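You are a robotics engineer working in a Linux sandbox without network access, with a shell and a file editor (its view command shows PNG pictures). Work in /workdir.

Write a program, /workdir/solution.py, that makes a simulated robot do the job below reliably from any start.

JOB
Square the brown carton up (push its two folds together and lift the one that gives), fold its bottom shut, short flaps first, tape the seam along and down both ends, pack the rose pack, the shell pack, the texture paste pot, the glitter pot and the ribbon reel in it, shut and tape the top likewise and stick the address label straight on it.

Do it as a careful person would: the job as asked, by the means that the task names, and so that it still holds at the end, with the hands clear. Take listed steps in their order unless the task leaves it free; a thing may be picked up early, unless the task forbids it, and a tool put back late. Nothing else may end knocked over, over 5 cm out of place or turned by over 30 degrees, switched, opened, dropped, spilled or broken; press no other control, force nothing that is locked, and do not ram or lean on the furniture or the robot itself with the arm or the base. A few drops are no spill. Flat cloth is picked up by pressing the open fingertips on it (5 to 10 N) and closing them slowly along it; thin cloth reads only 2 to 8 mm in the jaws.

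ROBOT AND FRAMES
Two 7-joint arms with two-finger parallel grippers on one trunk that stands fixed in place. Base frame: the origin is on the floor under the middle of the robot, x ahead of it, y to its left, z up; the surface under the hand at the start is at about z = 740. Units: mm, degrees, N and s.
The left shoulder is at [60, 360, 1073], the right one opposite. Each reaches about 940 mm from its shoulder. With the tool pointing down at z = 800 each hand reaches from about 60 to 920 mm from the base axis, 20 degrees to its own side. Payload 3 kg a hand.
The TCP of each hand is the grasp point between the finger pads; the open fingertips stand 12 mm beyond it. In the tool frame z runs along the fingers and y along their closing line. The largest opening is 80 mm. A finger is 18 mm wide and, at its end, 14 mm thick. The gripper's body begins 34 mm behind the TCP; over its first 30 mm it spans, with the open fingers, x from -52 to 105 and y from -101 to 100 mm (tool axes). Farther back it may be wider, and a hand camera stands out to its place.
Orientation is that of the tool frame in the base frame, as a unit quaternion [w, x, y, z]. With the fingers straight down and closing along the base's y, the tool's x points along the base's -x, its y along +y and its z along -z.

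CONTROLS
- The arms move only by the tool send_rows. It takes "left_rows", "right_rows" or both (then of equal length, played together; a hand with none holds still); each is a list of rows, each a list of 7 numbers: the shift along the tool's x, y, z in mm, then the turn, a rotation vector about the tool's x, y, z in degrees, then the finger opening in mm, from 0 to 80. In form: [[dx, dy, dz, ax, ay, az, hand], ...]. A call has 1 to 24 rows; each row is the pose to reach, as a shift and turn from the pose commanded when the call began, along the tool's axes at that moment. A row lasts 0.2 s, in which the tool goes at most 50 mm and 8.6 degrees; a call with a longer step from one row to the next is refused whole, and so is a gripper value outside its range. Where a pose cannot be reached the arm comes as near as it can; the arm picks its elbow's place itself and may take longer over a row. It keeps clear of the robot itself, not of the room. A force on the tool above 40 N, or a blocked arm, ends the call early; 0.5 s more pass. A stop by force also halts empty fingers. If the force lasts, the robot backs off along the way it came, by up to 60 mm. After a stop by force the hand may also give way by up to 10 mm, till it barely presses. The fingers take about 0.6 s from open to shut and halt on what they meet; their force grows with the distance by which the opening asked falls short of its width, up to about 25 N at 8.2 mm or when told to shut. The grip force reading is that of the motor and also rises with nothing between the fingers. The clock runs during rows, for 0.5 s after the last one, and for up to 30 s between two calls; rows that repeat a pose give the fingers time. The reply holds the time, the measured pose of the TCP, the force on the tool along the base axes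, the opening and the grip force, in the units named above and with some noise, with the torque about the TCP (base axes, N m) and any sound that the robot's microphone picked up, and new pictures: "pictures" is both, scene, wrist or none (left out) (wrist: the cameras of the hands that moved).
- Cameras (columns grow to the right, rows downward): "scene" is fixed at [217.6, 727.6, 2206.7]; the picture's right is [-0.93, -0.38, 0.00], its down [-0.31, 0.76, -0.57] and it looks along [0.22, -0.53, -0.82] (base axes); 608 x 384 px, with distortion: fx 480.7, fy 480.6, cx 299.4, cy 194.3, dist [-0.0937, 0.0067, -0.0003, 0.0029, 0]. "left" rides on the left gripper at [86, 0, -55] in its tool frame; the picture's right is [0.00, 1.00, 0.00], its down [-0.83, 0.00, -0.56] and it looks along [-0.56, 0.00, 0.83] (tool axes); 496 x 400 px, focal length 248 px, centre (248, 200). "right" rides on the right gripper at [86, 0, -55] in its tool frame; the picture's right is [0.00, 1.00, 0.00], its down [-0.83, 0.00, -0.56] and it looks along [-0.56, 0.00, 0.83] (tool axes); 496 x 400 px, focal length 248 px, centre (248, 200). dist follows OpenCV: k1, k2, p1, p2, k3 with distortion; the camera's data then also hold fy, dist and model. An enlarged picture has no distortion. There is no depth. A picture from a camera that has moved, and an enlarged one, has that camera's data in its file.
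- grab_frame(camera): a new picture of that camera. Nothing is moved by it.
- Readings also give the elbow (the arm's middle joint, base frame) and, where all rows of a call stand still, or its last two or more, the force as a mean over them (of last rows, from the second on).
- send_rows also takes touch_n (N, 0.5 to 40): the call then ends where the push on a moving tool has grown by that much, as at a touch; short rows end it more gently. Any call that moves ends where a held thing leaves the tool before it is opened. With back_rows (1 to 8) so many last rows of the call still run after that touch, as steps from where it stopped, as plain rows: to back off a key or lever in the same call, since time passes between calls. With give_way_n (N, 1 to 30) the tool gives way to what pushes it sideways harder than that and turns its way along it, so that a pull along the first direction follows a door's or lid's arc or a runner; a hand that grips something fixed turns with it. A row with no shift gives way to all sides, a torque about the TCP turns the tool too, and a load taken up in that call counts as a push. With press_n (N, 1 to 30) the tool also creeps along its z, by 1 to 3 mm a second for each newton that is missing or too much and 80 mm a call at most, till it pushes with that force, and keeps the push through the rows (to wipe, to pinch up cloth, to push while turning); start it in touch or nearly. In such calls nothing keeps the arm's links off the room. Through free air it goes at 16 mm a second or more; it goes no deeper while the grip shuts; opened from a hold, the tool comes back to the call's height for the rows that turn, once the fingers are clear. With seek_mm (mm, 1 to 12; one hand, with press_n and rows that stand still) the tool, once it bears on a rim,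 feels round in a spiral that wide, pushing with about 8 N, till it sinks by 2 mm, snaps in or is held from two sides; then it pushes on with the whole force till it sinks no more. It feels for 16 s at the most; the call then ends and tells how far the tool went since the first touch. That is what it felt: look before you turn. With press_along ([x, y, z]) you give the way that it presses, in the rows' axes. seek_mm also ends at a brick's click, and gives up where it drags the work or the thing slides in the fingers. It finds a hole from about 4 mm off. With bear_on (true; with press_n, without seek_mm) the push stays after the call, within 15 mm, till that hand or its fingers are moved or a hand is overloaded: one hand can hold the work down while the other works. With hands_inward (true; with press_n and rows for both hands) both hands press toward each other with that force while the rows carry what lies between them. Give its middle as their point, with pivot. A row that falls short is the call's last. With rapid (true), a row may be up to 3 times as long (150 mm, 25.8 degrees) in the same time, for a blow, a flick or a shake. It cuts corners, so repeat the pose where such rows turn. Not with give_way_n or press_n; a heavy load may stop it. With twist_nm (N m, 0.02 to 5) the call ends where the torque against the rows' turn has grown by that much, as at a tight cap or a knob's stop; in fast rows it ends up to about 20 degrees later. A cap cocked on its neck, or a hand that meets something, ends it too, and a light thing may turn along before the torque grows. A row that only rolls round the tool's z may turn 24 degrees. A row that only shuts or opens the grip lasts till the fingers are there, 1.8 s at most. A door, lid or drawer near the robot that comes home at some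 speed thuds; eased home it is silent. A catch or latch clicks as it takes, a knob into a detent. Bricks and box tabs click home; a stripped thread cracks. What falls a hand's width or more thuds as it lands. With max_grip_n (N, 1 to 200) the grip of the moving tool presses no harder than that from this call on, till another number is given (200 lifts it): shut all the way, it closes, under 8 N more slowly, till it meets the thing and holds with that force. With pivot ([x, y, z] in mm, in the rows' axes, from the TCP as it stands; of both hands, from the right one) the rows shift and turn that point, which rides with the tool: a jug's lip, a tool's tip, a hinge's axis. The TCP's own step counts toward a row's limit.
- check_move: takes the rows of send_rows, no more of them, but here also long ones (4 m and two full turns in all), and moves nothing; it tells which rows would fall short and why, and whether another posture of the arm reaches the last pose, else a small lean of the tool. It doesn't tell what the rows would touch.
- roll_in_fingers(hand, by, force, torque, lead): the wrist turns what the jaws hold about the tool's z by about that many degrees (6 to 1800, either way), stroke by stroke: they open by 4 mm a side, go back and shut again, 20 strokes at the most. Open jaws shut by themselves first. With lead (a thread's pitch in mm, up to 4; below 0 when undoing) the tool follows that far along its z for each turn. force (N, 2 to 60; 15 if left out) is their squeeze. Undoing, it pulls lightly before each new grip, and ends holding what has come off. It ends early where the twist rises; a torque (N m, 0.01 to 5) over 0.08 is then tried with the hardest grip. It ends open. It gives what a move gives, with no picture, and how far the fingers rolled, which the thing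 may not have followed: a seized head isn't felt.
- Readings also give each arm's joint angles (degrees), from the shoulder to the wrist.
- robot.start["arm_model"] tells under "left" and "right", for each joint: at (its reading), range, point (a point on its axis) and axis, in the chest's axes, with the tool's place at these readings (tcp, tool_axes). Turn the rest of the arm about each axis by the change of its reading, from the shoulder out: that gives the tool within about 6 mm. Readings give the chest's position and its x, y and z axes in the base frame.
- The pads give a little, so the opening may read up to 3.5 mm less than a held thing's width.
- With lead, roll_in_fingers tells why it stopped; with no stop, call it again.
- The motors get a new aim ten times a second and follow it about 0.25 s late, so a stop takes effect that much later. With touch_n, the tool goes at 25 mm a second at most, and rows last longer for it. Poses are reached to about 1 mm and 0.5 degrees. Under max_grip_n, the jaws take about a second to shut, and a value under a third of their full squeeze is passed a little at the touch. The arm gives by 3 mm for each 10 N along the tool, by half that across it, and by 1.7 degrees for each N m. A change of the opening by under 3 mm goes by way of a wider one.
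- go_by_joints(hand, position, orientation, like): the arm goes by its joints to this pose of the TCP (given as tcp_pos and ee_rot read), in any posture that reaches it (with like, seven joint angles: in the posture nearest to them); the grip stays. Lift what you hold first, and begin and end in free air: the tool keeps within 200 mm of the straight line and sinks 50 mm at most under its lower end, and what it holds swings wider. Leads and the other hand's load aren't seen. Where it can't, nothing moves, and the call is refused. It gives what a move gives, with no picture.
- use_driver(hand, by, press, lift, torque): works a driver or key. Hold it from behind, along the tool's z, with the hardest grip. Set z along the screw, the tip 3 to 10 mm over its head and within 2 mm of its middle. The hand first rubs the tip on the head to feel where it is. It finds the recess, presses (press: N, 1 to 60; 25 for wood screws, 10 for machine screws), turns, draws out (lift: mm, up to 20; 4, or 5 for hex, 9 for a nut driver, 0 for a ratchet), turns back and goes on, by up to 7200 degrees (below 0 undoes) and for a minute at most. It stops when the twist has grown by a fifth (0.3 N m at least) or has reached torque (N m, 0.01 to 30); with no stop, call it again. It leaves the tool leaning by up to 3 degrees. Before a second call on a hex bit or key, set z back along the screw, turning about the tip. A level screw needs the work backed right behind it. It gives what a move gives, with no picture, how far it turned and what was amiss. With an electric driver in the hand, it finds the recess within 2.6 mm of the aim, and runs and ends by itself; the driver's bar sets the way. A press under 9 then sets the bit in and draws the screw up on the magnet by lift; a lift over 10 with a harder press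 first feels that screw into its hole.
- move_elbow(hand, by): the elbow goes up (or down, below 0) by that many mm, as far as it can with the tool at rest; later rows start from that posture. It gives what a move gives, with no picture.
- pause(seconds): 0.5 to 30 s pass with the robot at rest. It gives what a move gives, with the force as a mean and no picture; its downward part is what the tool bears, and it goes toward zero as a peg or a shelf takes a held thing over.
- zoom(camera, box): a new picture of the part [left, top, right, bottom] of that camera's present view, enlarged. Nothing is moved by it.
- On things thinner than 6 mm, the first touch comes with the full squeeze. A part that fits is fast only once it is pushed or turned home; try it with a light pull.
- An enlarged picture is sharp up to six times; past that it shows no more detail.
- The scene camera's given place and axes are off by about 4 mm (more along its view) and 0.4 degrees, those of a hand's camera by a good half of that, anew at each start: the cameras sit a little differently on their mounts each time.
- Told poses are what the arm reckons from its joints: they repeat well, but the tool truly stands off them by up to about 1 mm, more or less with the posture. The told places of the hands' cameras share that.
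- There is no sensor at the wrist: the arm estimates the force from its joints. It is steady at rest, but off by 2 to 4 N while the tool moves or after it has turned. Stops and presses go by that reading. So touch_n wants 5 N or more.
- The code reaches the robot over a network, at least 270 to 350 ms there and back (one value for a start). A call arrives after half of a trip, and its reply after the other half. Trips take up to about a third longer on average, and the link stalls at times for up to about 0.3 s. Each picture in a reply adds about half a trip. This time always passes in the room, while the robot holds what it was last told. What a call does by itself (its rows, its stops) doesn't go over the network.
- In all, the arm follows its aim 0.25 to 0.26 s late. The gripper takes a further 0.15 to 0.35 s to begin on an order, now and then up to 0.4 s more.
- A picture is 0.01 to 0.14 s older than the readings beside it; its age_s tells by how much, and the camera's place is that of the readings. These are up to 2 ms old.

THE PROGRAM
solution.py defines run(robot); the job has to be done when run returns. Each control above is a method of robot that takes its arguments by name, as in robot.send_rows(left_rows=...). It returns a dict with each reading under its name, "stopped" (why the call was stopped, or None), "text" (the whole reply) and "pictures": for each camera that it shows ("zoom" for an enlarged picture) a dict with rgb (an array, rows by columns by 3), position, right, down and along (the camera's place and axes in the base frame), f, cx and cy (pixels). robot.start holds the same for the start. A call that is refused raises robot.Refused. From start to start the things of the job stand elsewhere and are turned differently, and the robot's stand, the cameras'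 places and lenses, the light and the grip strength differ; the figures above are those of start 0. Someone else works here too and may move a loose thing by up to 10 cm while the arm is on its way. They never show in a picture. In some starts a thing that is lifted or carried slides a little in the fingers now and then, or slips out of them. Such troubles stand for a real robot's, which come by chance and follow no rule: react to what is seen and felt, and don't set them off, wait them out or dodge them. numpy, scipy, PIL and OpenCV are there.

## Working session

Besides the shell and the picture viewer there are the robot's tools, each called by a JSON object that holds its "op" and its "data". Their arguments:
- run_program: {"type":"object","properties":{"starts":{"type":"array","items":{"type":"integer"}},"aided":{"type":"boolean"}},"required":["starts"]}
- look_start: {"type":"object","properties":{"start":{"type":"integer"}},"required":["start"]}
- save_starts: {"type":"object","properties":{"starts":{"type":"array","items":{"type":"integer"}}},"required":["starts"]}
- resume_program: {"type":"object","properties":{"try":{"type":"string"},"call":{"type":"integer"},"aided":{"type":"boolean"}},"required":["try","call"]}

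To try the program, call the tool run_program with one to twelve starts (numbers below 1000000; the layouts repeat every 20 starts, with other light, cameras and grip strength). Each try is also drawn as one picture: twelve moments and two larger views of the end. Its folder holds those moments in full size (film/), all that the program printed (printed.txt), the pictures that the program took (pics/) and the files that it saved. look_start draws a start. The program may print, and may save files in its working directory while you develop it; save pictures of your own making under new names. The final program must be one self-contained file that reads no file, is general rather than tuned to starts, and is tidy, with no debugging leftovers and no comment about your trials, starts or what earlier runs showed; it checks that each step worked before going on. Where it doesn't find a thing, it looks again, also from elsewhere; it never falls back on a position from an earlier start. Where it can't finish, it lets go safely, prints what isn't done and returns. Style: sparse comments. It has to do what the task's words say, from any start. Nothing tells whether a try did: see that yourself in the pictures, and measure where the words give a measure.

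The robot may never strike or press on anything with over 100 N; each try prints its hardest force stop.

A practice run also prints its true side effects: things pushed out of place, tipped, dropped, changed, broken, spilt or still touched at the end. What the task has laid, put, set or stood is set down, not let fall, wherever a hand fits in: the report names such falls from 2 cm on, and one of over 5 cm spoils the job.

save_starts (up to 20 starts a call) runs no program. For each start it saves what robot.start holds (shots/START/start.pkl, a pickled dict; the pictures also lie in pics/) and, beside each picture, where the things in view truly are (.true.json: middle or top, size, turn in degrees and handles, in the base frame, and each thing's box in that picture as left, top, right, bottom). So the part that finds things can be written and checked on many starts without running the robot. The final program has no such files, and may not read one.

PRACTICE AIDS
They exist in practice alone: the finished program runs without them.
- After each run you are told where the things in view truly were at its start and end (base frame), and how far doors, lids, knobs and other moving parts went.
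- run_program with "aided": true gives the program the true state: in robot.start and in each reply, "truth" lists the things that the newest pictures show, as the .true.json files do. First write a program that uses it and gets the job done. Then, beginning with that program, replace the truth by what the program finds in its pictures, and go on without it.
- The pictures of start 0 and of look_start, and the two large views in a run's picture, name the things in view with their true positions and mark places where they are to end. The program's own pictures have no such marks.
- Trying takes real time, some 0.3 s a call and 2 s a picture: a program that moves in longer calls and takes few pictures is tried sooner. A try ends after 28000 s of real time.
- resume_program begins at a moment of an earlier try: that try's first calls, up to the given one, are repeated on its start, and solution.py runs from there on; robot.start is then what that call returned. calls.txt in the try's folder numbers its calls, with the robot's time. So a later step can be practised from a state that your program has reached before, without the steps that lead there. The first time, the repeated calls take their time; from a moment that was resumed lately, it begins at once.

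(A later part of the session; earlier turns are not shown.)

```bash
cd /workdir && cat src/job.py
```

```text
FLAP, CARD = 71.0, 3.5
HALF_LONG, HALF_WIDE = 101.75, 71.75
LONG_HINGE, SHORT_HINGE = 50.7, 46.7
ON_FLAPS, ON_BOTTOM = LONG_HINGE + FLAP, LONG_HINGE + CARD / 2
FLAT = field(-172, 172, -121, 121)
GUN_HIGH = vec(560, -420, 1100), turn(Z, 10) @ DOWN
SIDE = {'left': 1, 'right': -1}
OTHER = {'left': 'right', 'right': 'left'}
LABEL, LABEL_HEIGHT = 'address label', 75

# Where the fingertips go along the carton, the hand's lean there, the thing's slant, and the grip's depth and offset.
BERTHS = {'rose pack': (-56, 10, 35, 10, 29), 'shell pack': (52, 7, 42, 8, 27), 'texture paste pot': (55, 10, 0, 12, 0),
          'glitter pot': (-56, 10, 0, 12, 0), 'ribbon reel': (-4, -7, 0, 10, 0)}


def touch(point, side, tilt, opening=0):
    """The fingertips' lowest edge at point, the camera toward side and the hand leaning that way."""
    t = np.radians(tilt)
    R = tool(-Z * np.cos(t) - side * np.sin(t), side)
    return point - R @ vec(9 * np.sign(tilt), 0, 12), R, opening


def nip(sheet, a, z, pitch, opening=None):
    """The fingertips above and below a level sheet, pointing along it and down by pitch."""
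    R = tool(sheet.a * cos(pitch) - Z * sin(pitch), sheet.b)
    return sheet.at(a, 0, z) - 12 * R[:, 2], R, opening


def sin(deg):
    return np.sin(np.radians(deg))


def cos(deg):
    return np.cos(np.radians(deg))


def hand_points(opening):
    blocks = (((-9, 9), opening / 2 + 14, (12,)), ((-11, 11), opening / 2 + 26, (-7,)), ((-52,), 22, (-44, -79)),
              ((73, 105), 25, (-41,)), ((-45, 0, 45), 35, (-110, -160, -220)), *(((-19, 19), y, (-34, -105)) for y in range(21, 102, 20)))
    return np.array([(x, s * y, z) for xs, y, zs in blocks for x in xs for z in zs for s in (-1, 1)], float)


def clearance(points, blocks):
    """The least distance of the points from upright blocks (top face, half sides, rounding)."""
    least = np.inf
    for top, half, rounding in blocks:
        d = points - top.mid
        aside = np.linalg.norm(np.maximum(np.abs(d @ np.c_[top.a, top.b]) - half, 0), axis=1) - rounding
        least = min(least, np.maximum(aside, d[:, 2]).min())
    return least


class Packer(Arms):
    def __init__(self, robot):
        super().__init__(robot)
        self.lens = {h: np.zeros(3) for h in HANDS}
        self.wood = {h: None for h in HANDS}
        self.things, self.packed, self.gun_home = {}, [], None

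    def picture(self, h):
        return self.robot.grab_frame(camera=h)['pictures'][h]

    def shot(self, h):
        return Shot(self.picture(h), self.width(h), self.lens[h], self.wood[h])

    def rise(self, h, z):
        p, R = self.pose(h)
        if p[2] < z - 5:
            self.move(h, vec(p[0], p[1], z))

    def park(self, h):
        p = vec(410, 360 if h == 'left' else -520, 1120)
        if np.linalg.norm(self.pos(h) - p) > 20:
            self.rise(h, 1060)
            self.ready(h, [(p, DOWN)])

    def peer(self, h, eye):
        """A shot straight down from eye, or aslant from nearer by where the arm is too short."""
        for lean, back in ((24, 0), (14, 55), (4, 115), (-6, 185)):
            R = turn(Y, lean) @ DOWN
            p = eye - back * X - R @ LENS
            if self.chain[h].follow([(p, R)])[1] > 8:
                break
        self.rise(h, min(p[2], 1060))
        self.grip[h] = 80
        self.ready(h, [(p, R)])
        if self.width(h) < 78:
            self.move(h, grip=80)
        return self.shot(h)

    def search(self, what, find, y):
        for x, aside in ((580, 0), (470, -90), (680, -90), (680, 70), (470, 70)):
            found = find(self.peer('right', vec(x, y + aside, 1220)))
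            if found:
                return found
        raise Stuck('the %s is not to be seen' % what)

    def survey(self):
        pics = {h: [self.robot.start['pictures'][h]] for h in HANDS}
        self.path({'left': [(vec(420, 130, 1230), DOWN, 80)], 'right': [(vec(290, -330, 1230), DOWN, 80)]})
        pics['right'].append(self.picture('right'))
        self.move('right', vec(420, -400, 1230))
        shots = []
        for h in HANDS:
            pics[h].append(self.picture(h))
            offset = lens_offset(pics[h])
            self.lens[h] = self.lens[h] if offset is None else offset
            shots.append(Shot(pics[h][-1], 80, self.lens[h]))
            self.wood[h] = shots[-1].wood
        self.box = find_flat(shots[1]) or self.search('flat carton', find_flat, -280)
        self.gun = find_gun(shots[1]) or self.search('tape gun', find_gun, -540)
        self.bench = Bench(shots, find_front(Shot(pics['right'][1], 80, self.lens['right'])), self.box)
        self.note_things(shots[0])
        self.station = self.choose_station()

    def choose_station(self):
        spots = self.bench.spots(112, 540)
        room = self.bench.clear(spots, 13, field(-105, 140, -75, 75) + field(-101, 101, -175, 175))
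        mid = spots[np.argmax(np.minimum(room, 25) - 0.1 * np.linalg.norm((spots - (552, -190)) * (1.5, 1), axis=1))]
        return Place(mid, np.interp(mid[0], (550, 620), (15, 9)), TABLE)

    def see_flat(self):
        self.park('left')
        for dx, height, within in ((0, 400, 130), (-80, 480, 300), (60, 480, 300)):
            flat = find_flat(self.peer('right', self.box.at(z=height) + dx * X), self.box.mid, within)
            if flat:
                self.box = flat
                return flat
        raise Stuck('the flat carton is not to be seen')

    def see_box(self, sides, ends=None, size=(206, 152, 14), h='right'):
        """Finds the carton from above; sides and ends are the heights of its outline."""
        for height, within in ((240, 110), (240, 110), (330, 200), (240, 110), (240, 110)):
            self.view = self.peer(h, self.box.at(z=sides + height))
            box = find_box(self.view, self.box, within, size, sides, ends or (sides, sides))
            if box:
                moved, self.box = np.linalg.norm(box.mid - self.box.mid), box
                if moved < 35:
                    return box
        raise Stuck('the carton does not look as it should')

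    def choose_bed(self):
        """Where both hands fit beside the flat carton's folds, with its bottom flaps toward the robot."""
        need = FLAT + field(-292, -172, -24, 24) + field(-250, -172, -105, 105) + field(172, 245, -20, 20)
        spots, best = self.bench.spots(82, 450), (-np.inf,)
        for deg in range(-100, -79, 5):
            worth = (np.minimum(self.bench.clear(spots, deg, need), 28) - 0.4 * abs(deg + 90)
                     - 0.06 * np.linalg.norm(spots - (530, -290), axis=1))
            best = max(best, (worth.max(), deg, np.argmax(worth)))
        return Place(spots[best[2]], best[1], TABLE)

    def slide_flat(self):
        goal, spots = self.choose_bed(), self.bench.spots(82, 450)
        for _ in range(7):
            flat = self.see_flat()
            by = wrap(goal.deg - flat.deg)
            if abs(by) < 4 and np.linalg.norm(goal.mid - flat.mid) < 12:
                return
            by, parts = np.clip(by + 3 * np.sign(by), -110, 110), np.linspace(0.2, 1, 5)
            room = np.min([self.bench.clear(mids, deg, FLAT) for t in parts for mids, deg in (
                (flat.mid[:2] + (spots - flat.mid[:2]) * t, flat.deg + 0.1 * by * t), (spots, flat.deg + by * (0.1 + 0.8 * t)),
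                (spots + (goal.mid[:2] - spots) * t, flat.deg + by * (0.9 + 0.1 * t)))], axis=0)
            via = spots[np.argmax(np.minimum(room, 25) - 0.03 * np.linalg.norm(spots - (flat.mid + goal.mid)[:2] / 2, axis=1))]

            def on(mid, part, z):
                return touch(Place(mid, flat.deg + by * part, TABLE).at(15, 0, z), heading(180 + by * (part - 0.5)), 0, 80)

            self.ready('right', [on(flat.mid, 0, 90), on(flat.mid, 0, 8), on(via, 0.5, 8), on(goal.mid, 1, 8)])
            self.move('right', *on(flat.mid, 0, 20))
            self.move('right', *on(flat.mid, 0, -2), touch_n=7)
            z = self.pos('right')[2] - TABLE - 12 - 2
            self.path({'right': [on(flat.mid, 0, z), on(via, 0.1, z), on(via, 0.9, z), on(goal.mid, 1, z)]}, speed=80, spin=25)
            self.move('right', *on(goal.mid, 1, 60))
        raise Stuck('the flat carton does not slide into place')

    def square(self):
        flat = self.box

        def stop(tilt, z, back=0):
            return touch(flat.at(-177 - back - 18 * cos(tilt), 0, z), -flat.a, tilt)

        R = tool(-Z * cos(12) - flat.a * sin(12), -flat.b)
        outer = np.sign(R[:, 1] @ flat.a)

        def hook(tip, opening=70):
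            return tip - R @ vec(0, outer * opening / 2, 12), R, opening

        def swing(deg):
            return 140 * (flat.a * cos(deg) + Z * sin(deg))

        self.ready('right', [hook(flat.at(182, 0, 110)), hook(flat.at(182, 0, 6)), hook(flat.at(-70, 0, 110))])
        self.ready('left', [stop(8, 110), stop(8, 0), stop(26, 0)])
        self.path({'left': [stop(8, 60), stop(8, 10)], 'right': [hook(flat.at(182, 0, 60)), hook(flat.at(182, 0, 7.5))]}, speed=100)
        self.move('left', *stop(8, -6), touch_n=7, speed=12)
        floor = self.pos('left')[2] - stop(8, 0)[0][2] + 0.3
        self.move('left', *stop(8, floor))
        if not self.move('right', *hook(flat.at(145, 0, 7.5)), touch_n=7, speed=15):
            raise Stuck('the fingers missed the folds')
        crease = self.pos('right') + R @ vec(0, outer * 35, 12) - swing(0)
        self.move('right', *hook(crease + swing(0) - 16 * flat.a), speed=20, hold=2)
        crease += flat.a * (self.force('right') @ flat.a / 1.3 - 16)
        for deg, newtons in ((0, 26), (4, 27), (12, 24), (25, 15), (45, 7), (62, 5), (77, 4)):
            self.path({'right': [hook(crease + swing(deg) - newtons / 1.3 * flat.a, np.interp(deg, (12, 62), (70, 40)))],
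                       'left': [stop(np.interp(deg, (12, 70), (8, 26)), floor)]}, speed=30, hold=1)
        self.move('right', self.aim['right'][0] - swing(77) / 7, touch_n=12, speed=12)
        hub = self.pos('right') - swing(77)
        self.move('right', hub + swing(78) * 0.96, hold=1)
        self.move('left', *stop(26, 130, 110), speed=120)
        self.path({'right': [(hub + swing(deg) * np.interp(deg, (100, 134), (0.96, 0.975)),) for deg in range(88, 138, 7)]},
                  speed=35, hold=8)
        self.path({'right': [(hub + swing(deg) + Z * 2,) for deg in (130, 120, 110, 100, 90)] + [(hub + swing(80) + Z * 60,)]}, speed=60)
        self.park('left')
        self.box = Place(flat.at(-72), flat.deg, TABLE)
        self.see_box(147, size=(202, 243, 4))

    def tip_over(self, start, end, half, first, lift):
        """Clamps the carton between both hands at start and sets it down at end, a quarter turn away from the robot."""
        def clamp(h, t, z, deg, gap):
            now = Place(start.mid + (end.mid - start.mid) * t, start.deg + (end.deg - start.deg) * t, z)
            inward = -SIDE[h] * now.b
            R = turn(now.b, deg) @ tool(inward * cos(27) - Z * sin(27), Z)
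            return now.mid - inward * (half + gap) - R @ vec(9, 0, 12), R, 50

        def both(*ways, **opts):
            return self.path({h: [clamp(h, *w) for w in ways] for h in HANDS}, **opts)

        def course(h, deg):
            ways = [(0, 1070, 0, 70), (0, low, deg, 15), *[(t, TABLE + lift, deg + 90 * t, 0) for t in (0, 1)], (1, down, deg + 90, 0)]
            return [clamp(h, *w) for w in ways]

        low, down = start.mid[2], end.mid[2]
        first = max((first + d for d in (0, -3, 3, -6, -9)), key=lambda deg: min(self.chain['left'].follow(course('left', deg))[1], 10))
        last = first + 90
        for h in HANDS[::-1]:
            self.ready(h, course(h, first))
        both((0, low + 50, first, 35), (0, low, first, 15), speed=150)
        both((0, low, first, -3.5), speed=25, hold=2)
        both(*[(t, TABLE + lift, first + 90 * t, -3.5) for t in np.linspace(0, 1, 7)], (1, down + 10, last, -3.5), speed=100, spin=25)
        both((1, down, last, -3.5), speed=25, hold=1)
        both((1, down, last, 15), (1, down + 60, last / 2, 45), (1, 1060, 0, 70), speed=150)
        self.park('left')

    def stand_up(self):
        box = self.box
        self.box = Place((max(box.mid[0], self.bench.front + 95), box.mid[1]), box.deg, TABLE)
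        self.tip_over(box.place(-4, -20, 98.5, 90), self.box.place(0, 25, ON_FLAPS + 20, 90), 103.5, -30, 190)
        self.carry(2 * ON_FLAPS)

    def carry(self, height):
        """Takes the open carton to the station by a long flap."""
        goal = self.station
        for _ in range(4):
            box = self.see_box(height, (height - 4,) * 2)
            by = wrap(goal.deg - box.deg - 25, 180) + 25
            if abs(by) < 5 and np.linalg.norm(box.mid - goal.mid) < 14:
                self.box = Place(box.mid, goal.deg - by, TABLE)
                self.box.skew = box.skew
                return

            def pinch(t, z, opening=None):
                now = Place(box.mid + (goal.mid - box.mid) * t, goal.deg - by * (1 - t), TABLE)
                return now.at(0, -HALF_WIDE, height - 15 + z), tool(-Z, -now.a), opening

            self.ready('right', [pinch(0, 70), pinch(0, 0), pinch(0.5, 0), pinch(1, 0)])
            self.move('right', *pinch(0, 0, 60), speed=100)
            self.move('right', grip=0, hold=2)
            if self.width('right') > 1:
                self.path({'right': [pinch(t, 30) for t in np.linspace(0, 1, 5)] + [pinch(1, 0)]}, speed=100)
            self.move('right', grip=40, hold=2)
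            self.box = goal
        raise Stuck('the carton does not stay in its place')

    def fold(self, level):
        """Folds the upper flaps of the carton, whose middle is at level, and leaves the left hand pressing them shut."""
        rim = level + ON_FLAPS
        for end in (1, -1):
            box = self.box
            hinge = heading(box.deg + 90 + box.skew)
            inward = -end * np.cross(hinge, Z)

            def edge(deg, z):
                return touch(box.at(end * HALF_LONG, 0, level + SHORT_HINGE + FLAP * cos(deg) + 1.75 * sin(deg) + z)
                             - 35 * hinge + inward * (FLAP * sin(deg) - 5), -hinge, 0)

            self.grip['right'] = 0
            self.ready('right', [edge(0, 45), edge(90, 0)])
            self.move('right', *edge(0, 8), hold=2)
            self.move('right', *edge(0, -4.5), speed=25, hold=1)
            self.path({'right': [edge(deg, z) for deg, z in ((8, -4.5), (16, -4), (30, -2), (45, -1.5), (60, -1), (75, -1), (90, -1), (108, -1))]}, speed=50, hold=1)
            self.path({'right': [edge(80, 3), edge(60, 3), edge(45, 3), edge(45, 70)]}, speed=150)
            self.see_box(rim, (rim - 4 if end > 0 else level + SHORT_HINGE, level + SHORT_HINGE))
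        box = self.box

        def pin(z):
            return touch(box.at(0, 34, level + SHORT_HINGE + 1.75 + z), box.b, 15, 80)

        def push(h, deg, gap=0):
            return self.outside(h, level, deg, gap)

        self.ready('right', [(push('right', 0, 60)[0] + 130 * Z, push('right', 0)[1]), push('right', 0), push('right', 90)])
< truncated lines 302-371 >
... R @ LENS, R)])
        return is_taped(self.shot('right'), self.box.place(z=level + ON_BOTTOM), end)

    def use_gun(self, level):
        rolled = False
        for _ in range(4):
            with suppress(Slipped):
                self.take_gun()
                if not rolled:
                    away = self.roll_tape(level)
                    rolled = True
                    self.move('left', *self.press(level, 0, 100, 130, 90))
                    self.park('left')
                    self.path({'right': away})
                return self.put_back('right')
        raise Stuck('the tape gun keeps slipping')

    def roll_tape(self, level):
        """Rolls the tape up the far end, along the seam and down the near end, cuts it, and tells the way back."""
        box, droop, out = self.box, 0, 0

        def roller(a, z, lean, b=0):
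            head, back = box.a * sin(lean) - Z * cos(lean), box.a * cos(lean) + Z * sin(lean)
            R = tool(box.b * cos(droop) + head * sin(droop), -head)
            return box.at(a, b, level + z) - 166 * head + 32.5 * back - out * box.b, R, 0

        def roll(*ways, speed=50):
            self.path({'right': [roller(*w) for w in ways]}, speed=speed, spin=20, hold=2)
            return self.heard('rip')

        self.path({'right': [GUN_HIGH, roller(125, 255 - level, 30, -100), roller(135, 110, 0, -20)]}, hold=2)
        self.aim['right'] = self.pose('right')
        # At both ends the way lies inside the wall: the gun gives in the grip, and that sets the push.
        depth, steep = (np.interp(self.last['right_grip_force'], (20, 30), span) for span in ((19, 9), (74, 62)))
        for _ in range(4):
            seen = gun_in_hand(self.shot('right'), *self.pose('right'))
            if not seen or seen[0] > 5:
                # The side of the carton pushes a drooped head straight.
                droop = 0
                roll((60, 110, 0, -175), (60, 25, 0, -175), speed=200)
                roll((60, 25, 0, -101))
                roll((60, 25, 0, -130), (60, 110, 0, -130), (135, 110, 0), speed=120)
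                continue
            droop, out = seen
            roll((135, 80, 0), (128, -2, 0), speed=120)
            if roll((115 - depth, -2, 0), (115 - 1.4 * depth, 46, 0), speed=35):
                break
            roll((135, 46, 0), (135, 110, 0), speed=120)
            depth += 5
        else:
            raise Stuck('the tape does not take hold')
        roll((112, 56, 6), (110, 78, 22), (90, 78, 30))
        if not self.move('right', *roller(90, 52, 30), touch_n=7, speed=15):
            raise Stuck('the roller does not meet the flaps')
        self.aim['right'] = self.pose('right')
        top = self.pos('right')[2] - roller(90, 0, 30)[0][2]
        roll((90, top - 3, 30), (50, top - 4, 30))
        self.path({'left': [self.press(level, *w) for w in ((-72, 0, 25, 40), (-50, 55, 25, 65), (0, 58, 25, 90), (0, 58, 8, 90))]}, speed=100)
        self.bear('left', 18)
        roll((50, top - 5, 30), (-99, top - 8, 45), (-106, top - 3, 48), (-116, top - 2, 58), (-123, top - 16, steep))
        roll((-123, top - 18, steep), (-111, top - 18, steep), (-105, top - 58, steep), speed=25)
        roll((-114, top - 58, 42), (-145, top - 52, 42), (-145, 130, 30), speed=100)
        return [roller(125, 255 - level, 30, -100), GUN_HIGH]

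    def turn_over(self):
        box, goal = self.see_box(ON_FLAPS + ON_BOTTOM, size=(201, 145, 2)), self.station
        halfway = goal.place(deg=-12)
        self.tip_over(box.place(-15, 0, ON_FLAPS), halfway.place(z=118.5), 73.5, -30, 185)
        self.box = halfway.place(-33)
        box = self.see_box(207, size=(170, 145, 3))
        self.tip_over(box.place(9, 0, 103.5), goal.place(z=ON_BOTTOM + 24), 73.5, -60, 145)
        self.box = goal
        self.see_box(ON_BOTTOM + ON_FLAPS, (ON_BOTTOM + ON_FLAPS - 4,) * 2)

    def outside(self, h, level, deg, gap=0):
        """The shut fingers on the outside of a long flap that leans inward by deg."""
        side = SIDE[h] * self.box.b
        up, out = Z * cos(deg) - side * sin(deg), Z * sin(deg) + side * cos(deg)
        R = tool(-Z - side, side)
        point = self.box.at(z=level + LONG_HINGE) + side * HALF_WIDE + up * (55 - max(deg, 0) / 9)
        return point + out * (1.75 + gap + 9 * abs(R[:, 0] @ out)) - 12 * R[:, 2], R, 0

    def spread(self):
        """Bends both long top flaps outward, to let a hand down to the rim."""
        def inside(h, deg, z=0):
            side = SIDE[h] * self.box.b
            return touch(self.box.at(z=ON_BOTTOM + LONG_HINGE + 55 * cos(deg) + 1.75 * sin(deg) + z)
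                         + side * (HALF_WIDE + 55 * sin(deg) - 1.75 * cos(deg)), side, 20)

        for h in HANDS[::-1]:
            self.grip[h] = 0
            self.ready(h, [inside(h, 20, 90), inside(h, -14), inside(h, 100)])
        self.path({h: [inside(h, -14, 40), inside(h, -14)] for h in HANDS}, speed=100)
        self.path({h: [inside(h, deg) for deg in (0, 15, 30, 45, 60, 75, 90, 100)] for h in HANDS}, speed=60, hold=1)
        self.path({h: [inside(h, deg, z) for deg, z in ((75, 2), (50, 2), (45, 130))] for h in HANDS}, speed=120)
        self.see_spread()

    def note_things(self, shot):
        """Notes where the label and the goods outside the carton are, and tells which ones the shot shows."""
        found = {name: find_good(shot, name, vec(*shot.eye[:2], TABLE + 6 + GOODS[name][3]), 420)
                 for name in GOODS if name not in self.packed}
        found[LABEL] = find_label(shot, vec(*shot.eye[:2], TABLE + LABEL_HEIGHT), 520)
        found = {name: top for name, top in found.items() if top and np.linalg.norm((top.mid - self.box.mid)[:2]) > 105}
        self.things.update(found)
        return found

    def hunt(self, name):
        near = [top.mid for other, top in self.things.items() if other == name or name not in self.things]
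        eyes = [vec(self.bench.front + x, y, 1170) for y in (100, 330, -200, -480) for x in (230, 80)]
        for eye in ([np.mean(near, axis=0) + vec(-20, 0, 300)] if near else []) + eyes:
            h = 'left' if eye[1] > -110 else 'right'
            self.park(OTHER[h])
            if name in self.note_things(self.peer(h, eye)):
                return self.things[name]
        return None

    def find(self, name):
        top = self.hunt(name)
        if not top:
            raise Stuck('the %s is not to be seen' % name)
        return top

    def berth(self, name, z=0):
        a, lean = BERTHS[name][:2]
        R = touch(Z, -np.sign(a) * self.box.a, lean)[1]
        return self.box.at(a, 0, ON_BOTTOM * 2 - 46 * cos(lean) + 19 * abs(sin(lean)) + z) - 12 * R[:, 2], R

    def plan_pick(self, name):
        """The hand and the pose for taking a thing so that it hangs as wanted in the carton."""
        top, width, (_, lean, hang, depth, offset) = self.things[name], GOODS[name][2], BERTHS[name]
        blocks = [(self.box.place(z=150), (92, 120), 10), (self.box.place(z=172), (95, 65), 10)]
        for other, place in self.things.items():
            if other == LABEL:
                blocks += [(place, (35, 20), 10), (place.place(38), (50, 50), 10)]
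            elif other != name:
                a, b = np.array(GOODS[other][1:3]) / 2
                blocks.append((place, (0, 0), a) if a == b else (place, (a - 5, b - 5), 5))
        options = []
        for deg in (0, 180) if hang else range(0, 360, 15):
            for tilt in np.linspace(hang, lean, 4) if hang else (0,):
                for sway in (0, -4, 4, -8, 8) if hang else (0,):
                    side = heading(top.deg + deg)
                    R = turn(side, sway) @ touch(Z, side, lean - tilt)[1]
                    p = top.mid - depth * Z - offset * side - 12 * R[:, 2]
                    room = clearance(p + hand_points(width + 14) @ R.T, blocks)
                    options.append((-4 * min(room, 6) - 0.1 * min(room, 20) - 0.5 * tilt + abs(sway), p, R))
        for _, p, R in sorted(options, key=lambda o: o[0]):
            look = turn(Z, azimuth(-R[:, 0])) @ turn(Y, 15) @ DOWN
            poses = [(top.mid + z * Z - 35 * look[:, 0], look) for z in (230, 95)]
            poses += [(p, R), (p + 230 * Z, R), self.berth(name, 190), self.berth(name)]
            spare, h = max((self.chain[h].follow(poses)[1], h) for h in HANDS)
            if spare > 8:
                return h, poses
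        raise Stuck('the %s is out of reach' % name)

    def take(self, name):
        """Takes a thing up and tells the hand, or None if the thing was not where it had been seen."""
        top, width = self.find(name), GOODS[name][2]
        h, poses = self.plan_pick(name)
        p, R = poses[2]
        self.park(OTHER[h])
        self.grip[h] = 80
        self.ready(h, poses)
        self.move(h, *poses[1])
        now = find_good(self.shot(h), name, top.mid, 120)
        if not top.near(now, 14):
            return None
        on_top = now.mid - R @ vec(-9 * np.sign(R[2, 0]), 0, 12)
        self.path({h: [(on_top + 50 * Z, R, 0), (on_top + 6 * Z,)]}, speed=100, hold=1)
        if not self.move(h, on_top - 12 * Z, touch_n=6, speed=10):
            return None
        p = p + now.mid - top.mid + Z * min(self.pos(h)[2] - on_top[2], 0)
        self.path({h: [(on_top + 15 * Z,), (p + 26 * Z, R, width + 14)]}, speed=100, hold=3)
        if self.move(h, p, touch_n=10):
            return None
        self.move(h, grip=0, hold=2)
        if abs(self.width(h) + 1.5 - width) > 5:
            self.move(h, grip=width + 14, hold=2)
            return None
        self.taken_at[h] = p, R
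        self.move(h, p + 230 * Z, speed=150)
        return h

    def stow(self, h, name):
        self.move(h, *self.berth(name, 190), speed=150)
        self.move(h, *self.berth(name, 50), speed=100)
        self.move(h, *self.berth(name, -8), speed=40, hold=2)
        held = self.width(h) > 20
        del self.taken_at[h]
        self.move(h, grip=GOODS[name][2] + 8, hold=3)
        self.move(h, *self.berth(name, 190))
        return held

    def see_spread(self, h='right'):
        self.park(OTHER[h])
        self.see_box(148, (170, 170), (206, 256, 8), h)

    def pack(self, name):
        for _ in range(6):
            h, stowed = 'right', False
            with suppress(Slipped):
                h = self.take(name)
                if not h:
                    continue
                stowed = self.stow(h, name)
            self.see_spread(h)
            if lies_in(self.view, self.box, name) or stowed and not self.hunt(name):
                self.packed.append(name)
                del self.things[name]
                return
        raise Stuck('the %s could not be packed' % name)

    def raise_flaps(self):
        self.see_spread()
        for h in HANDS[::-1]:
            self.grip[h] = 0
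            p, R, _ = self.outside(h, ON_BOTTOM, -52, 25)
            aside = p + SIDE[h] * self.box.b * 25
            self.ready(h, [(aside + 150 * Z, R), (p, R), self.outside(h, ON_BOTTOM, 48)])
            self.path({h: [(aside + 20 * Z,), (p,)]}, speed=120)
        self.path({h: [self.outside(h, ON_BOTTOM, deg) for deg in np.linspace(-52, 14, 7)] for h in HANDS}, speed=50, hold=1)
        self.path({h: [self.outside(h, ON_BOTTOM, -10, 40)] for h in HANDS}, speed=100)
        self.park('left')
        self.see_box(ON_BOTTOM + ON_FLAPS, (ON_BOTTOM + ON_FLAPS - 4,) * 2)

    def peel(self, goal):
        for _ in range(5):
            sheet = self.find(LABEL)
            self.ready('left', [nip(sheet, -70, 200, 35), nip(sheet, -70, 0, 35), nip(sheet, -12, 140, 35),
                                nip(goal, 0, 110, 50), nip(goal, -24, 11, 50)])
            self.move('left', *nip(sheet, -70, 70, 35))
            if not sheet.near(find_label(self.shot('left'), sheet.mid, 130), 10):
                continue
            self.move('left', *nip(sheet, -70, 0, 35, 36), speed=100)
            self.move('left', *nip(sheet, -30, 0, 35), speed=40)
            self.path({'left': [nip(sheet, -28, 7, 35, 20), nip(sheet, -28, 8, 35, 5)]}, speed=20, hold=3)
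            self.move('left', grip=0, hold=5, give_way_n=4)
            self.path({'left': [nip(sheet, a, z, 35) for a, z in ((-27, 14), (-24, 24), (-19, 36), (-13, 52))]}, speed=25)
            self.move('left', *nip(sheet, -12, 140, 35), speed=150)
            if not sheet.near(find_label(self.shot('left'), sheet.mid, 130), 10):
                return
        raise Stuck('the label does not come off its feeder')

    def label(self):
        def dab(a, z, b=0, bearing=-45, tilt=35):
            return touch(goal.at(a, b, z), heading(goal.deg + bearing), tilt)

        goal = self.box.place(-3, 33, 2 * ON_BOTTOM)
        self.peel(goal)
        self.path({'left': [nip(goal, 2, 110, 50), nip(goal, 2, 70, 50)]}, speed=150)
        self.grip['right'] = 0
        self.ready('right', [dab(130, 130), dab(30, 0), dab(-30, 0, 0, -90, 0)])
        self.move('right', *dab(100, 70))
        self.path({'left': [nip(goal, a, z, 50) for a, z in ((2, 59), (-8, 50), (-17, 35), (-22.5, 21), (-24.5, 12.5))]},
                  speed=25, hold=1)
        self.path({'right': [dab(60, 25), dab(28, 8)]}, speed=80)
        self.move('right', *dab(28, -3), speed=15, hold=2)
        self.move('left', *nip(goal, -21, 16, 50, 10), hold=3)
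        self.move('left', *nip(goal, -55, 28, 50), speed=20)
        self.path({'left': [nip(goal, -70, 60, 50), nip(goal.place(0, 260), -70, 150, 50)]})
        self.park('left')
        for a, b in ((0, 14), (-30, 14), (-30, -14), (0, -14), (30, -14), (30, 14)):
            self.path({'right': [(self.aim['right'][0] + 14 * Z,), dab(a, 6, b, -90, 0)]}, speed=80, hold=1)
            self.move('right', *dab(a, -3, b, -90, 0), speed=12, hold=2)
        self.see_box(2 * ON_BOTTOM, size=(201, 145, 2))
        sheet = find_label(self.view, goal.mid, 130)
        if not goal.near(sheet, 30) or abs(wrap(sheet.deg - self.box.deg, 180)) > 5:
            raise Stuck('the label does not lie straight on the carton')

    def clear_hands(self):
        for h in HANDS * 2:
            with suppress(Stuck, self.robot.Refused):
                self.put_back(h)
                self.park(h)

    def steps(self):
        return [('finding the carton and the tape gun', self.survey),
                ('laying the carton ready', self.slide_flat),
                ('squaring it up', self.square),
                ('standing it up', self.stand_up),
                ('folding the bottom', self.fold, ON_FLAPS),
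                ('taping the bottom', self.tape, ON_FLAPS),
                ('turning it over', self.turn_over),
                ('opening the top', self.spread),
                *[('packing the ' + name, self.pack, name) for name in GOODS],
                ('raising the top flaps', self.raise_flaps),
                ('folding the top', self.fold, ON_BOTTOM),
                ('taping the top', self.tape, ON_BOTTOM),
                ('sticking the label on', self.label)]
```

```bash
cd /workdir && sed -n 298,375p src/job.py; cat src/main.py src/dbg.py src/spy.py; cat mk.sh st.sh sum.sh lg.sh w/full.py w/tail.py
```

```text
        def push(h, deg, gap=0):
            return self.outside(h, level, deg, gap)

        self.ready('right', [(push('right', 0, 60)[0] + 130 * Z, push('right', 0)[1]), push('right', 0), push('right', 90)])
        self.move('right', *push('right', 0, 50))
        self.ready('left', [pin(115), pin(0), push('left', 0, 30), push('left', 85), self.press(level, -72, 0, 0, 40)])
        self.move('left', *pin(50))
        self.move('left', *pin(-10), speed=60, hold=1)
        self.path({'right': [push('right', deg) for deg in range(-24, 90, 12)]}, speed=50, hold=1)
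        self.path({'left': [pin(90), (pin(90)[0] + 110 * box.b, push('left', 0)[1], 0), push('left', 0, 50), push('left', -22)]})
        self.path({'left': [push('left', deg) for deg in range(-11, 90, 11)]}, speed=50, hold=1)
        self.path({'left': [push('left', 60, 3), push('left', 40, 5), self.press(level, -30, 40, 75, 70, 80), self.press(level, -72, 12, 65, 40, 80)]}, speed=120)
        self.path({'left': [self.press(level, -72, 6, 30, 40, 80), self.press(level, -72, 0, 0, 40)]}, speed=50)
        self.bear('left', 18)
        self.move('right', *push('right', 80, 120))
        self.see_box(level + ON_BOTTOM, size=(201, 145, 2))

    def press(self, level, a, b, z, bearing, opening=60):
        """The left hand on the shut flaps, leaning toward the robot (bearing 0) or the left (90)."""
        return touch(self.box.at(a, b, level + ON_BOTTOM + z), heading(self.box.deg + 180 - bearing), 40, opening)

    def put_back(self, h):
        if h in self.taken_at:
            p, R = self.taken_at[h]
            self.rise(h, 1040)
            self.ready(h, [(vec(p[0], p[1], 1060), R), (p, R)])
            self.move(h, p + 25 * Z, speed=150)
            self.move(h, p - 5 * Z, touch_n=7, speed=15)
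            del self.taken_at[h]
            self.move(h, grip=min(self.width(h) + 25, 80), hold=2)
            self.move(h, p + 250 * Z)

    def take_gun(self):
        """Takes the gun by its handle with a finger against the roll, which keeps it from turning in the grip."""
        def handle(a, z, opening=None):
            return self.gun.at(a, -27, 29 + z), tool(-Z, -self.gun.a), opening

        for _ in range(6):
            self.rise('right', 1060)
            self.grip['right'] = 80
            self.ready('right', [handle(-73, 270), handle(-73, 0)])
            self.move('right', *handle(-73, 150))
            self.gun = find_gun(self.shot('right')) or self.search('tape gun', find_gun, -540)
            if np.linalg.norm(self.pos('right') - handle(-73, 150)[0]) > 20:
                continue
            self.move('right', *handle(-73, 55, 56))
            if self.move('right', *handle(-73, 0), touch_n=12):
                continue
            self.move('right', *handle(-68, 0, 24.5), speed=20, hold=3)
            self.move('right', *handle(-55, 0), speed=15, hold=1)
            self.move('right', grip=0, hold=2)
            if 18 < self.width('right') < 26:
                self.gun_home = self.taken_at['right'] = self.gun_home or handle(-61, 0)[:2]
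                self.path({'right': [handle(-55, z) for z in (3, 9, 18, 30, 48, 300)]}, speed=120)
                return
            self.move('right', grip=56, hold=2)
        raise Stuck('the tape gun could not be taken up')

    def tape(self, level):
        for again in range(3):
            if again:
                self.ready('left', [self.press(level, *w) for w in ((-72, 0, 120, 40), (-72, 0, 0, 40), (0, 58, 0, 90))])
                self.path({'left': [self.press(level, -72, 0, z, 40) for z in (20, 0)]}, speed=80)
                self.bear('left', 18)
            self.use_gun(level)
            self.see_box(level + ON_BOTTOM, size=(201, 145, 2))
            if all(self.see_tape(level, end) for end in (-1, 1)):
                return
            self.park('right')
        raise Stuck('the tape does not stick')

    def see_tape(self, level, end):
        R = touch(Z, end * self.box.a, -10)[1]
        self.ready('right', [(self.box.at(end * 250, 0, 300 + 0.6 * level) - R @ LENS, R)])
        return is_taped(self.shot('right'), self.box.place(z=level + ON_BOTTOM), end)

    def use_gun(self, level):
        rolled = False

def run(robot):
    packer = Packer(robot)
    steps = packer.steps()
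    for k, (_, step, *args) in enumerate(steps):
        try:
            step(*args)
        except (Stuck, robot.Refused) as why:
            print('Stopped: %s. Not done: %s.' % (why, ', '.join(name for name, *_ in steps[k:])))
            break
    packer.clear_hands()

from PIL import Image
import pickle
np.set_printoptions(precision=1, suppress=True, linewidth=200)
def show(A, tag='', hands=HANDS, q=False):
    s = tag + ' t=%.0f' % A.last['time']
    for h in hands:
        s += ' | %s p%s F%s w%.1f' % (h[0], A.pos(h), A.force(h), A.width(h))
        if q: s += ' q%s' % A.joints(h).round().astype(int)
    print(s)
def truth(rep, pat=''):
    t = rep.get('truth')
    if isinstance(t, dict): t = t.get('things', t)
    for x in (t or []):
        if isinstance(x, dict) and pat in x['name']:
            print('   ', {k: v for k, v in x.items() if k not in ('box', 'moves', 'shut_open')})
import sys
_log = open('log.txt', 'w')
def print(*a):
    import re; _log.write(re.sub(r'(?<=\S)  +',' ',' '.join(str(x) for x in a)).replace('[ ','[') + '\n'); _log.flush()
def campose(eye, target, up):
    along=unit(target-eye); right=unit(np.cross(along,up)); down=np.cross(along,right)
    C=np.column_stack([right,down,along]); Ct=np.column_stack([[0,1,0],[-0.827,0,-0.562],[-0.562,0,0.827]])
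    R=Rot.from_matrix(C@Ct.T).as_matrix()
    return eye-R@vec(86,0,-55),R
def dproj(pic,P):
    d=np.asarray(P,float)-np.array(pic['position'])
    z=d@np.array(pic['along'])
    return np.array([pic['cx']+pic['f']*(d@np.array(pic['right']))/z, pic['cy']+pic['f']*(d@np.array(pic['down']))/z]),z
def keep(pic,name):
    Image.fromarray(np.asarray(pic['rgb'])).save(name+'.png'); pickle.dump(pic,open(name+'.pkl','wb'))
def zoomat(A,cam,P,size,name):
    if cam=='scene': pic=A.scene0; W,H=608,384
    else:
        p,R=A.pose(cam); W,H=496,400
        pic=dict(position=p+R@vec(86,0,-55),right=R@Y,down=R@vec(-0.827,0,-0.562),along=R@vec(-0.562,0,0.827),f=248,cx=248,cy=200)
    (u,v),z=dproj(pic,P); hh=min(size/2*pic['f']/z,H/2); hw=hh*W/H
    u=np.clip(u,hw,W-hw); v=np.clip(v,hh,H-hh)
    r=A.robot.zoom(camera=cam,box=[int(u-hw),int(v-hh),int(u+hw),int(v+hh)])
    keep(r['pictures']['zoom'],name); return r
def snap(A,cam,name):
    r=A.robot.grab_frame(camera=cam); keep(r['pictures'][cam],name)
    if cam=='scene': A.scene0=r['pictures'][cam]
    return r
_std=('time','stops so far','left_tcp','left_ee','left_force','left_mean','left_wrist','left_grip','left_joint','left_elbow','right_tcp','right_ee','right_force','right_mean','right_wrist','right_grip','right_joint','right_elbow','chest','left joints allow','right joints allow')
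def note(rep):
    for l in rep['text'].split('\n'):
        if l and not l.startswith(_std) and 'by as much as was asked' not in l and not l.startswith('heard'): print('   note:',l.replace('the force on the tool changed by as much as was asked','touch').replace("; the commanded pose now lies on the row's line, as far along as the tool got",'')[:300])
def angles(rep):
    t=rep.get('truth') or []
    s=' '.join('%s=%.0f'%(''.join(w[0] if w!='back' else 'k' for w in x['name'].split()[2:]),x['now']) for x in sorted(t,key=lambda x:x['name'][::-1]) if 'now' in x)
    for x in t:
        if x['name'] in('brown carton','brown carton inside'): s+=' | %s %s y%s t%s'%(x['name'][6:],x.get('centre',x.get('top')),x['yaw'],x.get('tilt'))
    print('   ',s)
def T(rep,name):
    for x in rep.get('truth') or []:
        if x['name']==name or x['name']=='brown carton '+name: return x
def wall(rep):
    for n in ('left wall','right wall'):
        if T(rep,n): return T(rep,n)['now']
    if T(rep,'back wall'): return 180-T(rep,'back wall')['now']
def ft(A,h,tag=''):
    print(tag,'p',A.pos(h),'F',A.last.get(h+'_mean force',A.last[h+'_force']),'M',A.last[h+'_wrist_torque'],'w',A.width(h),A.last[h+'_grip_force'])
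def gun(rep):
    g=T(rep,'teal tape gun')
    if g: print('    gun',g['centre'],g['handles'],g['yaw'],g['tilt'])
def first_reply(robot):
    return robot.start if 'arm_model' in robot.start else ARM0
def carton_truth(rep):
    """centre, axes (a: left->right, b: front->back, c: to bottom), theta"""
    th=np.radians(wall(rep)); d=vec(np.cos(th),np.sin(th),0); n=vec(np.sin(th),-np.cos(th),0)
    FL,FR=vec(-100,0,0)-70*d,vec(100,0,0)-70*d; RB,BL=FR+140*d,FL+140*d
    mid={'front':(FL+FR)/2-Y*1.75,'back':(RB+BL)/2+Y*1.75,'right':(FR+RB)/2+n*1.75,'left':(FL+BL)/2-n*1.75}
    piv={'right':FR,'back':RB,'left':BL}; M=[];W=[]
    for k in mid:
        x=T(rep,k+' wall' if k!='front' else 'brown carton')
        if x:
            M.append(mid[k]);W.append(x['centre'])
            if k in piv: M.append(piv[k]);W.append(x['pivot'])
        for e,s in (('bottom',1),('top',-1)):
            x=T(rep,'%s %s flap'%(k,e))
            if x: M.append(mid[k]+Z*s*(50.7 if k in('front','back') else 46.7));W.append(x['pivot'])
    M=np.array(M);W=np.array(W,float)
    R=Rot.align_vectors(W-W.mean(0),M-M.mean(0))[0].as_matrix()
    return W.mean(0)-R@M.mean(0),R,np.degrees(th)
def state(A,name=None,size=350,cams=()):
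    r=zoomat(A,'scene',A.focus,size,name) if name else A.robot.grab_frame(camera='scene')
    r=dict(r); r['truth']=list(r['truth'])
    for cam in cams:
        have={x['name'] for x in r['truth']}
        r['truth']+=[x for x in A.robot.grab_frame(camera=cam)['truth'] if x['name'] not in have]
    s=' '.join('%s=%.0f'%(''.join(w[0] if w!='back' else 'k' for w in x['name'].split()[2:-1]),x['now']) for x in sorted(r['truth'],key=lambda x:x['name'][::-1]) if 'flap' in x['name'] and abs(x['now'])>1.5)
    if wall(r) is None: print('    unseen',s); return None
    c,R,th=carton_truth(r)
    print('    carton',c,'az %.1f'%np.degrees(np.arctan2(R[1,0],R[0,0])),'bottom dir',(R[:,2]*100).round(),'th %.0f'%th,s)
    A.focus=c; A.rep=r
    return c,R,th
def begin(robot,focus,grip=None):
    A=Arms(robot); A.focus=vec(*focus)
    if 'scene' in robot.start.get('pictures',{}): A.scene0=robot.start['pictures']['scene']
    else: A.scene0=robot.grab_frame(camera='scene')['pictures']['scene']
    if grip: A.grip.update(grip)
    return A
ARM0={'arm_model': {'left': {'at': [15.12, -3.96, 6.65, 133.88, 0.49, 50.02, 21.48], 'range': [[-164.0, 164.0], [-99.0, 99.0], [-164.0, 164.0], [6.0, 174.0], [-164.0, 164.0], [-33.0, 179.0], [-209.0, 119.0]], 'point': [[60.0, 360.0, 0.0], [60.0, 360.0, 0.0], [38.9, 365.7, 315.2], [115.4, 335.1, 320.9], [438.5, 207.8, 137.6], [438.5, 207.8, 137.6], [520.6, 175.7, 30.7]], 'axis': [[0.0, 0.0, -1.0], [0.2609, 0.9654, 0.0], [0.0666, -0.018, -0.9976], [0.3706, 0.9287, 0.008], [-0.7139, 0.2794, 0.642], [0.3655, 0.9308, 0.0014], [-0.0012, -0.0011, 1.0]], 'slides': [False, False, False, False, False, False, False], 'tcp': [520.7, 175.8, -69.3], 'tool_axes': [[-1.0, -0.0007, -0.0012], [-0.0007, 1.0, 0.0011], [0.0012, 0.0011, -1.0]]}, 'right': {'at': [-0.96, -22.02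, 0.01, 143.01, 0.01, 59.07, -0.92], 'range': [[-164.0, 164.0], [-99.0, 99.0], [-164.0, 164.0], [6.0, 174.0], [-164.0, 164.0], [-33.0, 179.0], [-209.0, 119.0]], 'point': [[60.0, -360.0, 0.0], [60.0, -360.0, 0.0], [-58.5, -358.0, 292.9], [18.0, -359.3, 323.9], [389.6, -365.5, 196.9], [389.6, -365.5, 196.9], [477.5, -366.9, 89.8]], 'axis': [[0.0, 0.0, 1.0], [0.0167, 0.9999, 0.0], [-0.3749, 0.0063, 0.927], [0.0166, 0.9999, 0.0], [0.8572, -0.0143, -0.5148], [0.0167, 0.9999, 0.0001], [-0.0009, 0.0002, -1.0]], 'slides': [False, False, False, False, False, False, False], 'tcp': [477.4, -366.9, -10.2], 'tool_axes': [[-1.0, 0.0007, 0.0009], [0.0007, 1.0, 0.0002], [-0.0009, 0.0002, -1.0]]}}, 'chest axes': [[1.0, 0.0, 0.0], [0.0, 1.0, 0.0], [0.0, 0.0, 1.0]], 'chest position': [0.0, -0.1, 1073.0]}
def frame(A,**k):
    c,R,th=state(A,**k)
    a=unit(R[:,0]*vec(1,1,0)); return c,a,np.cross(Z,a)
def gunpose(c,a,s,z,g,side=0):
    b=np.cross(Z,a); g=np.radians(g)
    u=-Z*np.cos(g)-a*np.sin(g); v=a*np.cos(g)-Z*np.sin(g)
    return c+a*s+Z*z+b*side-179.5*u+32.5*v,tool(b,-u),0
def peek(A,tag=''):
    r=A.robot.grab_frame(camera='scene')
    if not r.get('truth'): return
    r=dict(r); r['truth']=list(r['truth'])
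    if wall(r) is None: r=A.robot.grab_frame(camera='right')
    tell(r,tag)
def tell(r,tag='',box=None):
    if not r.get('truth') or wall(r) is None: return
    s=' '.join('%s=%.0f'%(''.join(w[0] if w!='back' else 'k' for w in x['name'].split()[2:-1]),x['now']) for x in sorted(r['truth'],key=lambda x:x['name'][::-1]) if 'flap' in x['name'] and abs(x['now'])>1.5)
    c,R,th=carton_truth(r); az=np.degrees(np.arctan2(R[1,0],R[0,0]))
    print('    ',tag,'true',c.round(),'az %.0f'%az,'up %.2f'%R[2,2],'th %.0f'%th,s.replace('kb=90 lb=90 rb=90 fb=90','B'),'' if box is None else 'ERR %s %.1f skew %.1f'%((box.mid-c)[:2],wrap(box.deg-az,180),box.skew))

import traceback
NAMES='survey slide square stand fold1 tape1 flip spread rose shell paste glitter reel lift fold2 tape2 label'.split()
_gih=gun_in_hand
def gun_in_hand(shot,p,R):
    r=_gih(shot,p,R); x=T(Spy.me.rep,'teal tape gun'); print('    in hand',r,x and (R.T@(x['centre']-p),x['tilt']),'grip',Spy.me.last['right_grip_force']); return r
class Link:
    def __init__(s,robot):
        s.r=robot; s.Refused=robot.Refused; s.start=dict(robot.start); s.n=0
        if 'arm_model' not in s.start: s.start.update(ARM0)
    def __getattr__(s,k):
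        def f(**a):
            r=getattr(s.r,k)(**a); s.n+=1
            if k in('send_rows','go_by_joints','move_elbow'):
                st=[x for x in traceback.extract_stack()[:-1] if x.name not in('play','path','move','steps','run','<module>','_run_code','_run_module_as_main')]
                t='%d t%.0f %s'%(s.n,r['time'],'/'.join(x.name for x in st[-3:])+':%d'%st[-1].lineno if st else '')+(' JUMP' if k!='send_rows' else '')
                for h in HANDS:
                    if h+'_rows' in a or a.get('hand')==h:
                        t+=' | %s %s F%s w%.1f'%(h[0],np.round(r[h+'_tcp_pos']).astype(int),np.round(r.get(h+'_mean force',r[h+'_force'])).astype(int),r[h+'_grip_width'])
                if 'tape' in t: t+=' Lz %.0f q%s'%(r['left_force'][2],np.round(r['right_joint angles'][:4]).astype(int))
                print('  .',t,*[l for l in r['text'].split('\n') if l.startswith('heard')]); note(r)
            return r
        return f
class Spy(Packer):
    count=0
    def __init__(self,robot):
        super().__init__(Link(robot)); self.where={}; Spy.me=self
    def picture(self,h):
        self.rep=self.robot.grab_frame(camera=h); p=self.rep['pictures'][h]; self.count+=1
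        st=[x.name for x in traceback.extract_stack()[:-1] if x.name not in('steps','run','<module>','_run_code','_run_module_as_main','shot','peer')]
        pickle.dump(dict(p,truth=self.rep.get('truth'),lens=self.lens[h],wood=self.wood[h],opening=self.width(h),hand=h,step=self.step,by=st,poses={k:self.pose(k) for k in HANDS},near=getattr(self,'box',None) and self.box.__dict__),open('p%02d.pkl'%self.count,'wb'))
        print('  p%d'%self.count,h,'/'.join(st))
        for x in self.rep.get('truth') or []:
            if x['name'] in list(GOODS)+[LABEL,'teal tape gun','order board','label feeder','carton leaflet']:
                c=np.array(x['centre']); o=self.where.get(x['name'])
                if o is not None and np.linalg.norm(c-o)>4: print('    moved',x['name'],o,'->',c,x['yaw'],x['tilt'],x['foot_top_z'])
                self.where[x['name']]=c
        return p
    def see_flat(self):
        r=super().see_flat(); tell(self.rep,'flat',r); return r
    def see_box(self,*a,**k):
        r=super().see_box(*a,**k); tell(self.rep,'w%.0f'%r.width,r); return r
    def spy(self,tag,name=None):
        r=zoomat(self,'right',self.box.at(0,33,115),150,name) if name else self.robot.grab_frame(camera='left')
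        x=T(r,LABEL)
        if x: print('   ',tag,x['centre'],x['yaw'],x['tilt'],x['foot_top_z'])
    def mark(self,name):
        print('==',name,'t=%.1f'%self.last['time'])
        d={k:(('P',v.mid.tolist(),float(v.deg),float(v.skew)) if isinstance(v,Place) else v) for k,v in self.__dict__.items() if k in ('lens','wood','box','gun','packed','station','grip')}
        d['things']={k:(v.mid.tolist(),float(v.deg)) for k,v in self.things.items()}
        d['front']=self.bench.front
        pickle.dump(d,open('st_%s.pkl'%name,'wb'))
    def restore(self,b):
        d=pickle.loads(b); self.bench=Bench.__new__(Bench); self.bench.front=d.pop('front')
        self.things={k:Place(m,g,m[2]) for k,(m,g) in d.pop('things',{}).items()}
        for k,v in d.items(): setattr(self,k,Place(v[1],v[2],v[1][2]) if isinstance(v,tuple) else v)
        self.box.skew=d['box'][3]; self.step='x'
def steps(A,a='survey',b='label'):
    for name,(_,f,*k) in list(zip(NAMES,A.steps()))[NAMES.index(a):NAMES.index(b)+1]:
        A.step=name
        try: f(*k)
        except Exception as e:
            print('FAILED',name,repr(e),'/'.join('%s:%d'%(x.name,x.lineno) for x in traceback.extract_tb(e.__traceback__)[1:]))
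            for c in ('scene','left','right'): tell(snap(A,c,'f0'+c))
            return False
        A.mark(name)
    return True
#!/bin/bash
# usage: mk.sh parts... ; reads the tail from stdin
cd /workdir; ( for p in "$@"; do cat src/$p.py; echo; done; cat ) > solution.py; python3 -m py_compile solution.py
#!/bin/bash
# usage: st.sh run mark ; prints STATE=... and tells the call number
python3 - $1 $2 <<'P'
import sys,re
d='runs/'+sys.argv[1]; print('STATE=%r'%open(d+'/st_%s.pkl'%sys.argv[2],'rb').read())
t=float(re.search(r'== %s t=([\d.]+)'%sys.argv[2],open(d+'/log.txt').read()).group(1))
print('call',[l.split()[0] for l in open(d+'/calls.txt') if l[0].isdigit() and float(l.split()[1])<=t+.35][-1],file=sys.stderr)
P
#!/bin/bash
# usage: sum.sh n  (last n runs)
cd /workdir; for d in $(ls runs | tail -$1); do echo "## $d $(grep '^==' runs/$d/log.txt | tail -1)"; grep -B1 "note:" runs/$d/log.txt | grep -v '^--' | cut -c1-150; grep "FAILED\|in hand" runs/$d/log.txt | sed 's/np.float64//g; s/\(\.[0-9]\)[0-9]*/\1/g' | cut -c1-200; done
#!/bin/bash
# usage: lg.sh run from to   (call numbers)
cd /workdir; awk -v a=$2 -v b=$3 '/^  \. /{n=$2} n>=a&&n<=b' runs/$1/log.txt | sed 's/^  \. //; s/np.float64//g; s/\(\.[0-9]\)[0-9]*/\1/g; s/ t[0-9]* [a-z_]*\/[a-z_]*\// /' | cut -c1-170
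def run(robot):
    A=Spy(robot)
    if steps(A): A.clear_hands()
def run(robot):
    A=Spy(robot); A.restore(STATE); print('left F',A.force('left')); A.bear('left',18); steps(A,'tape1','tape1')
```

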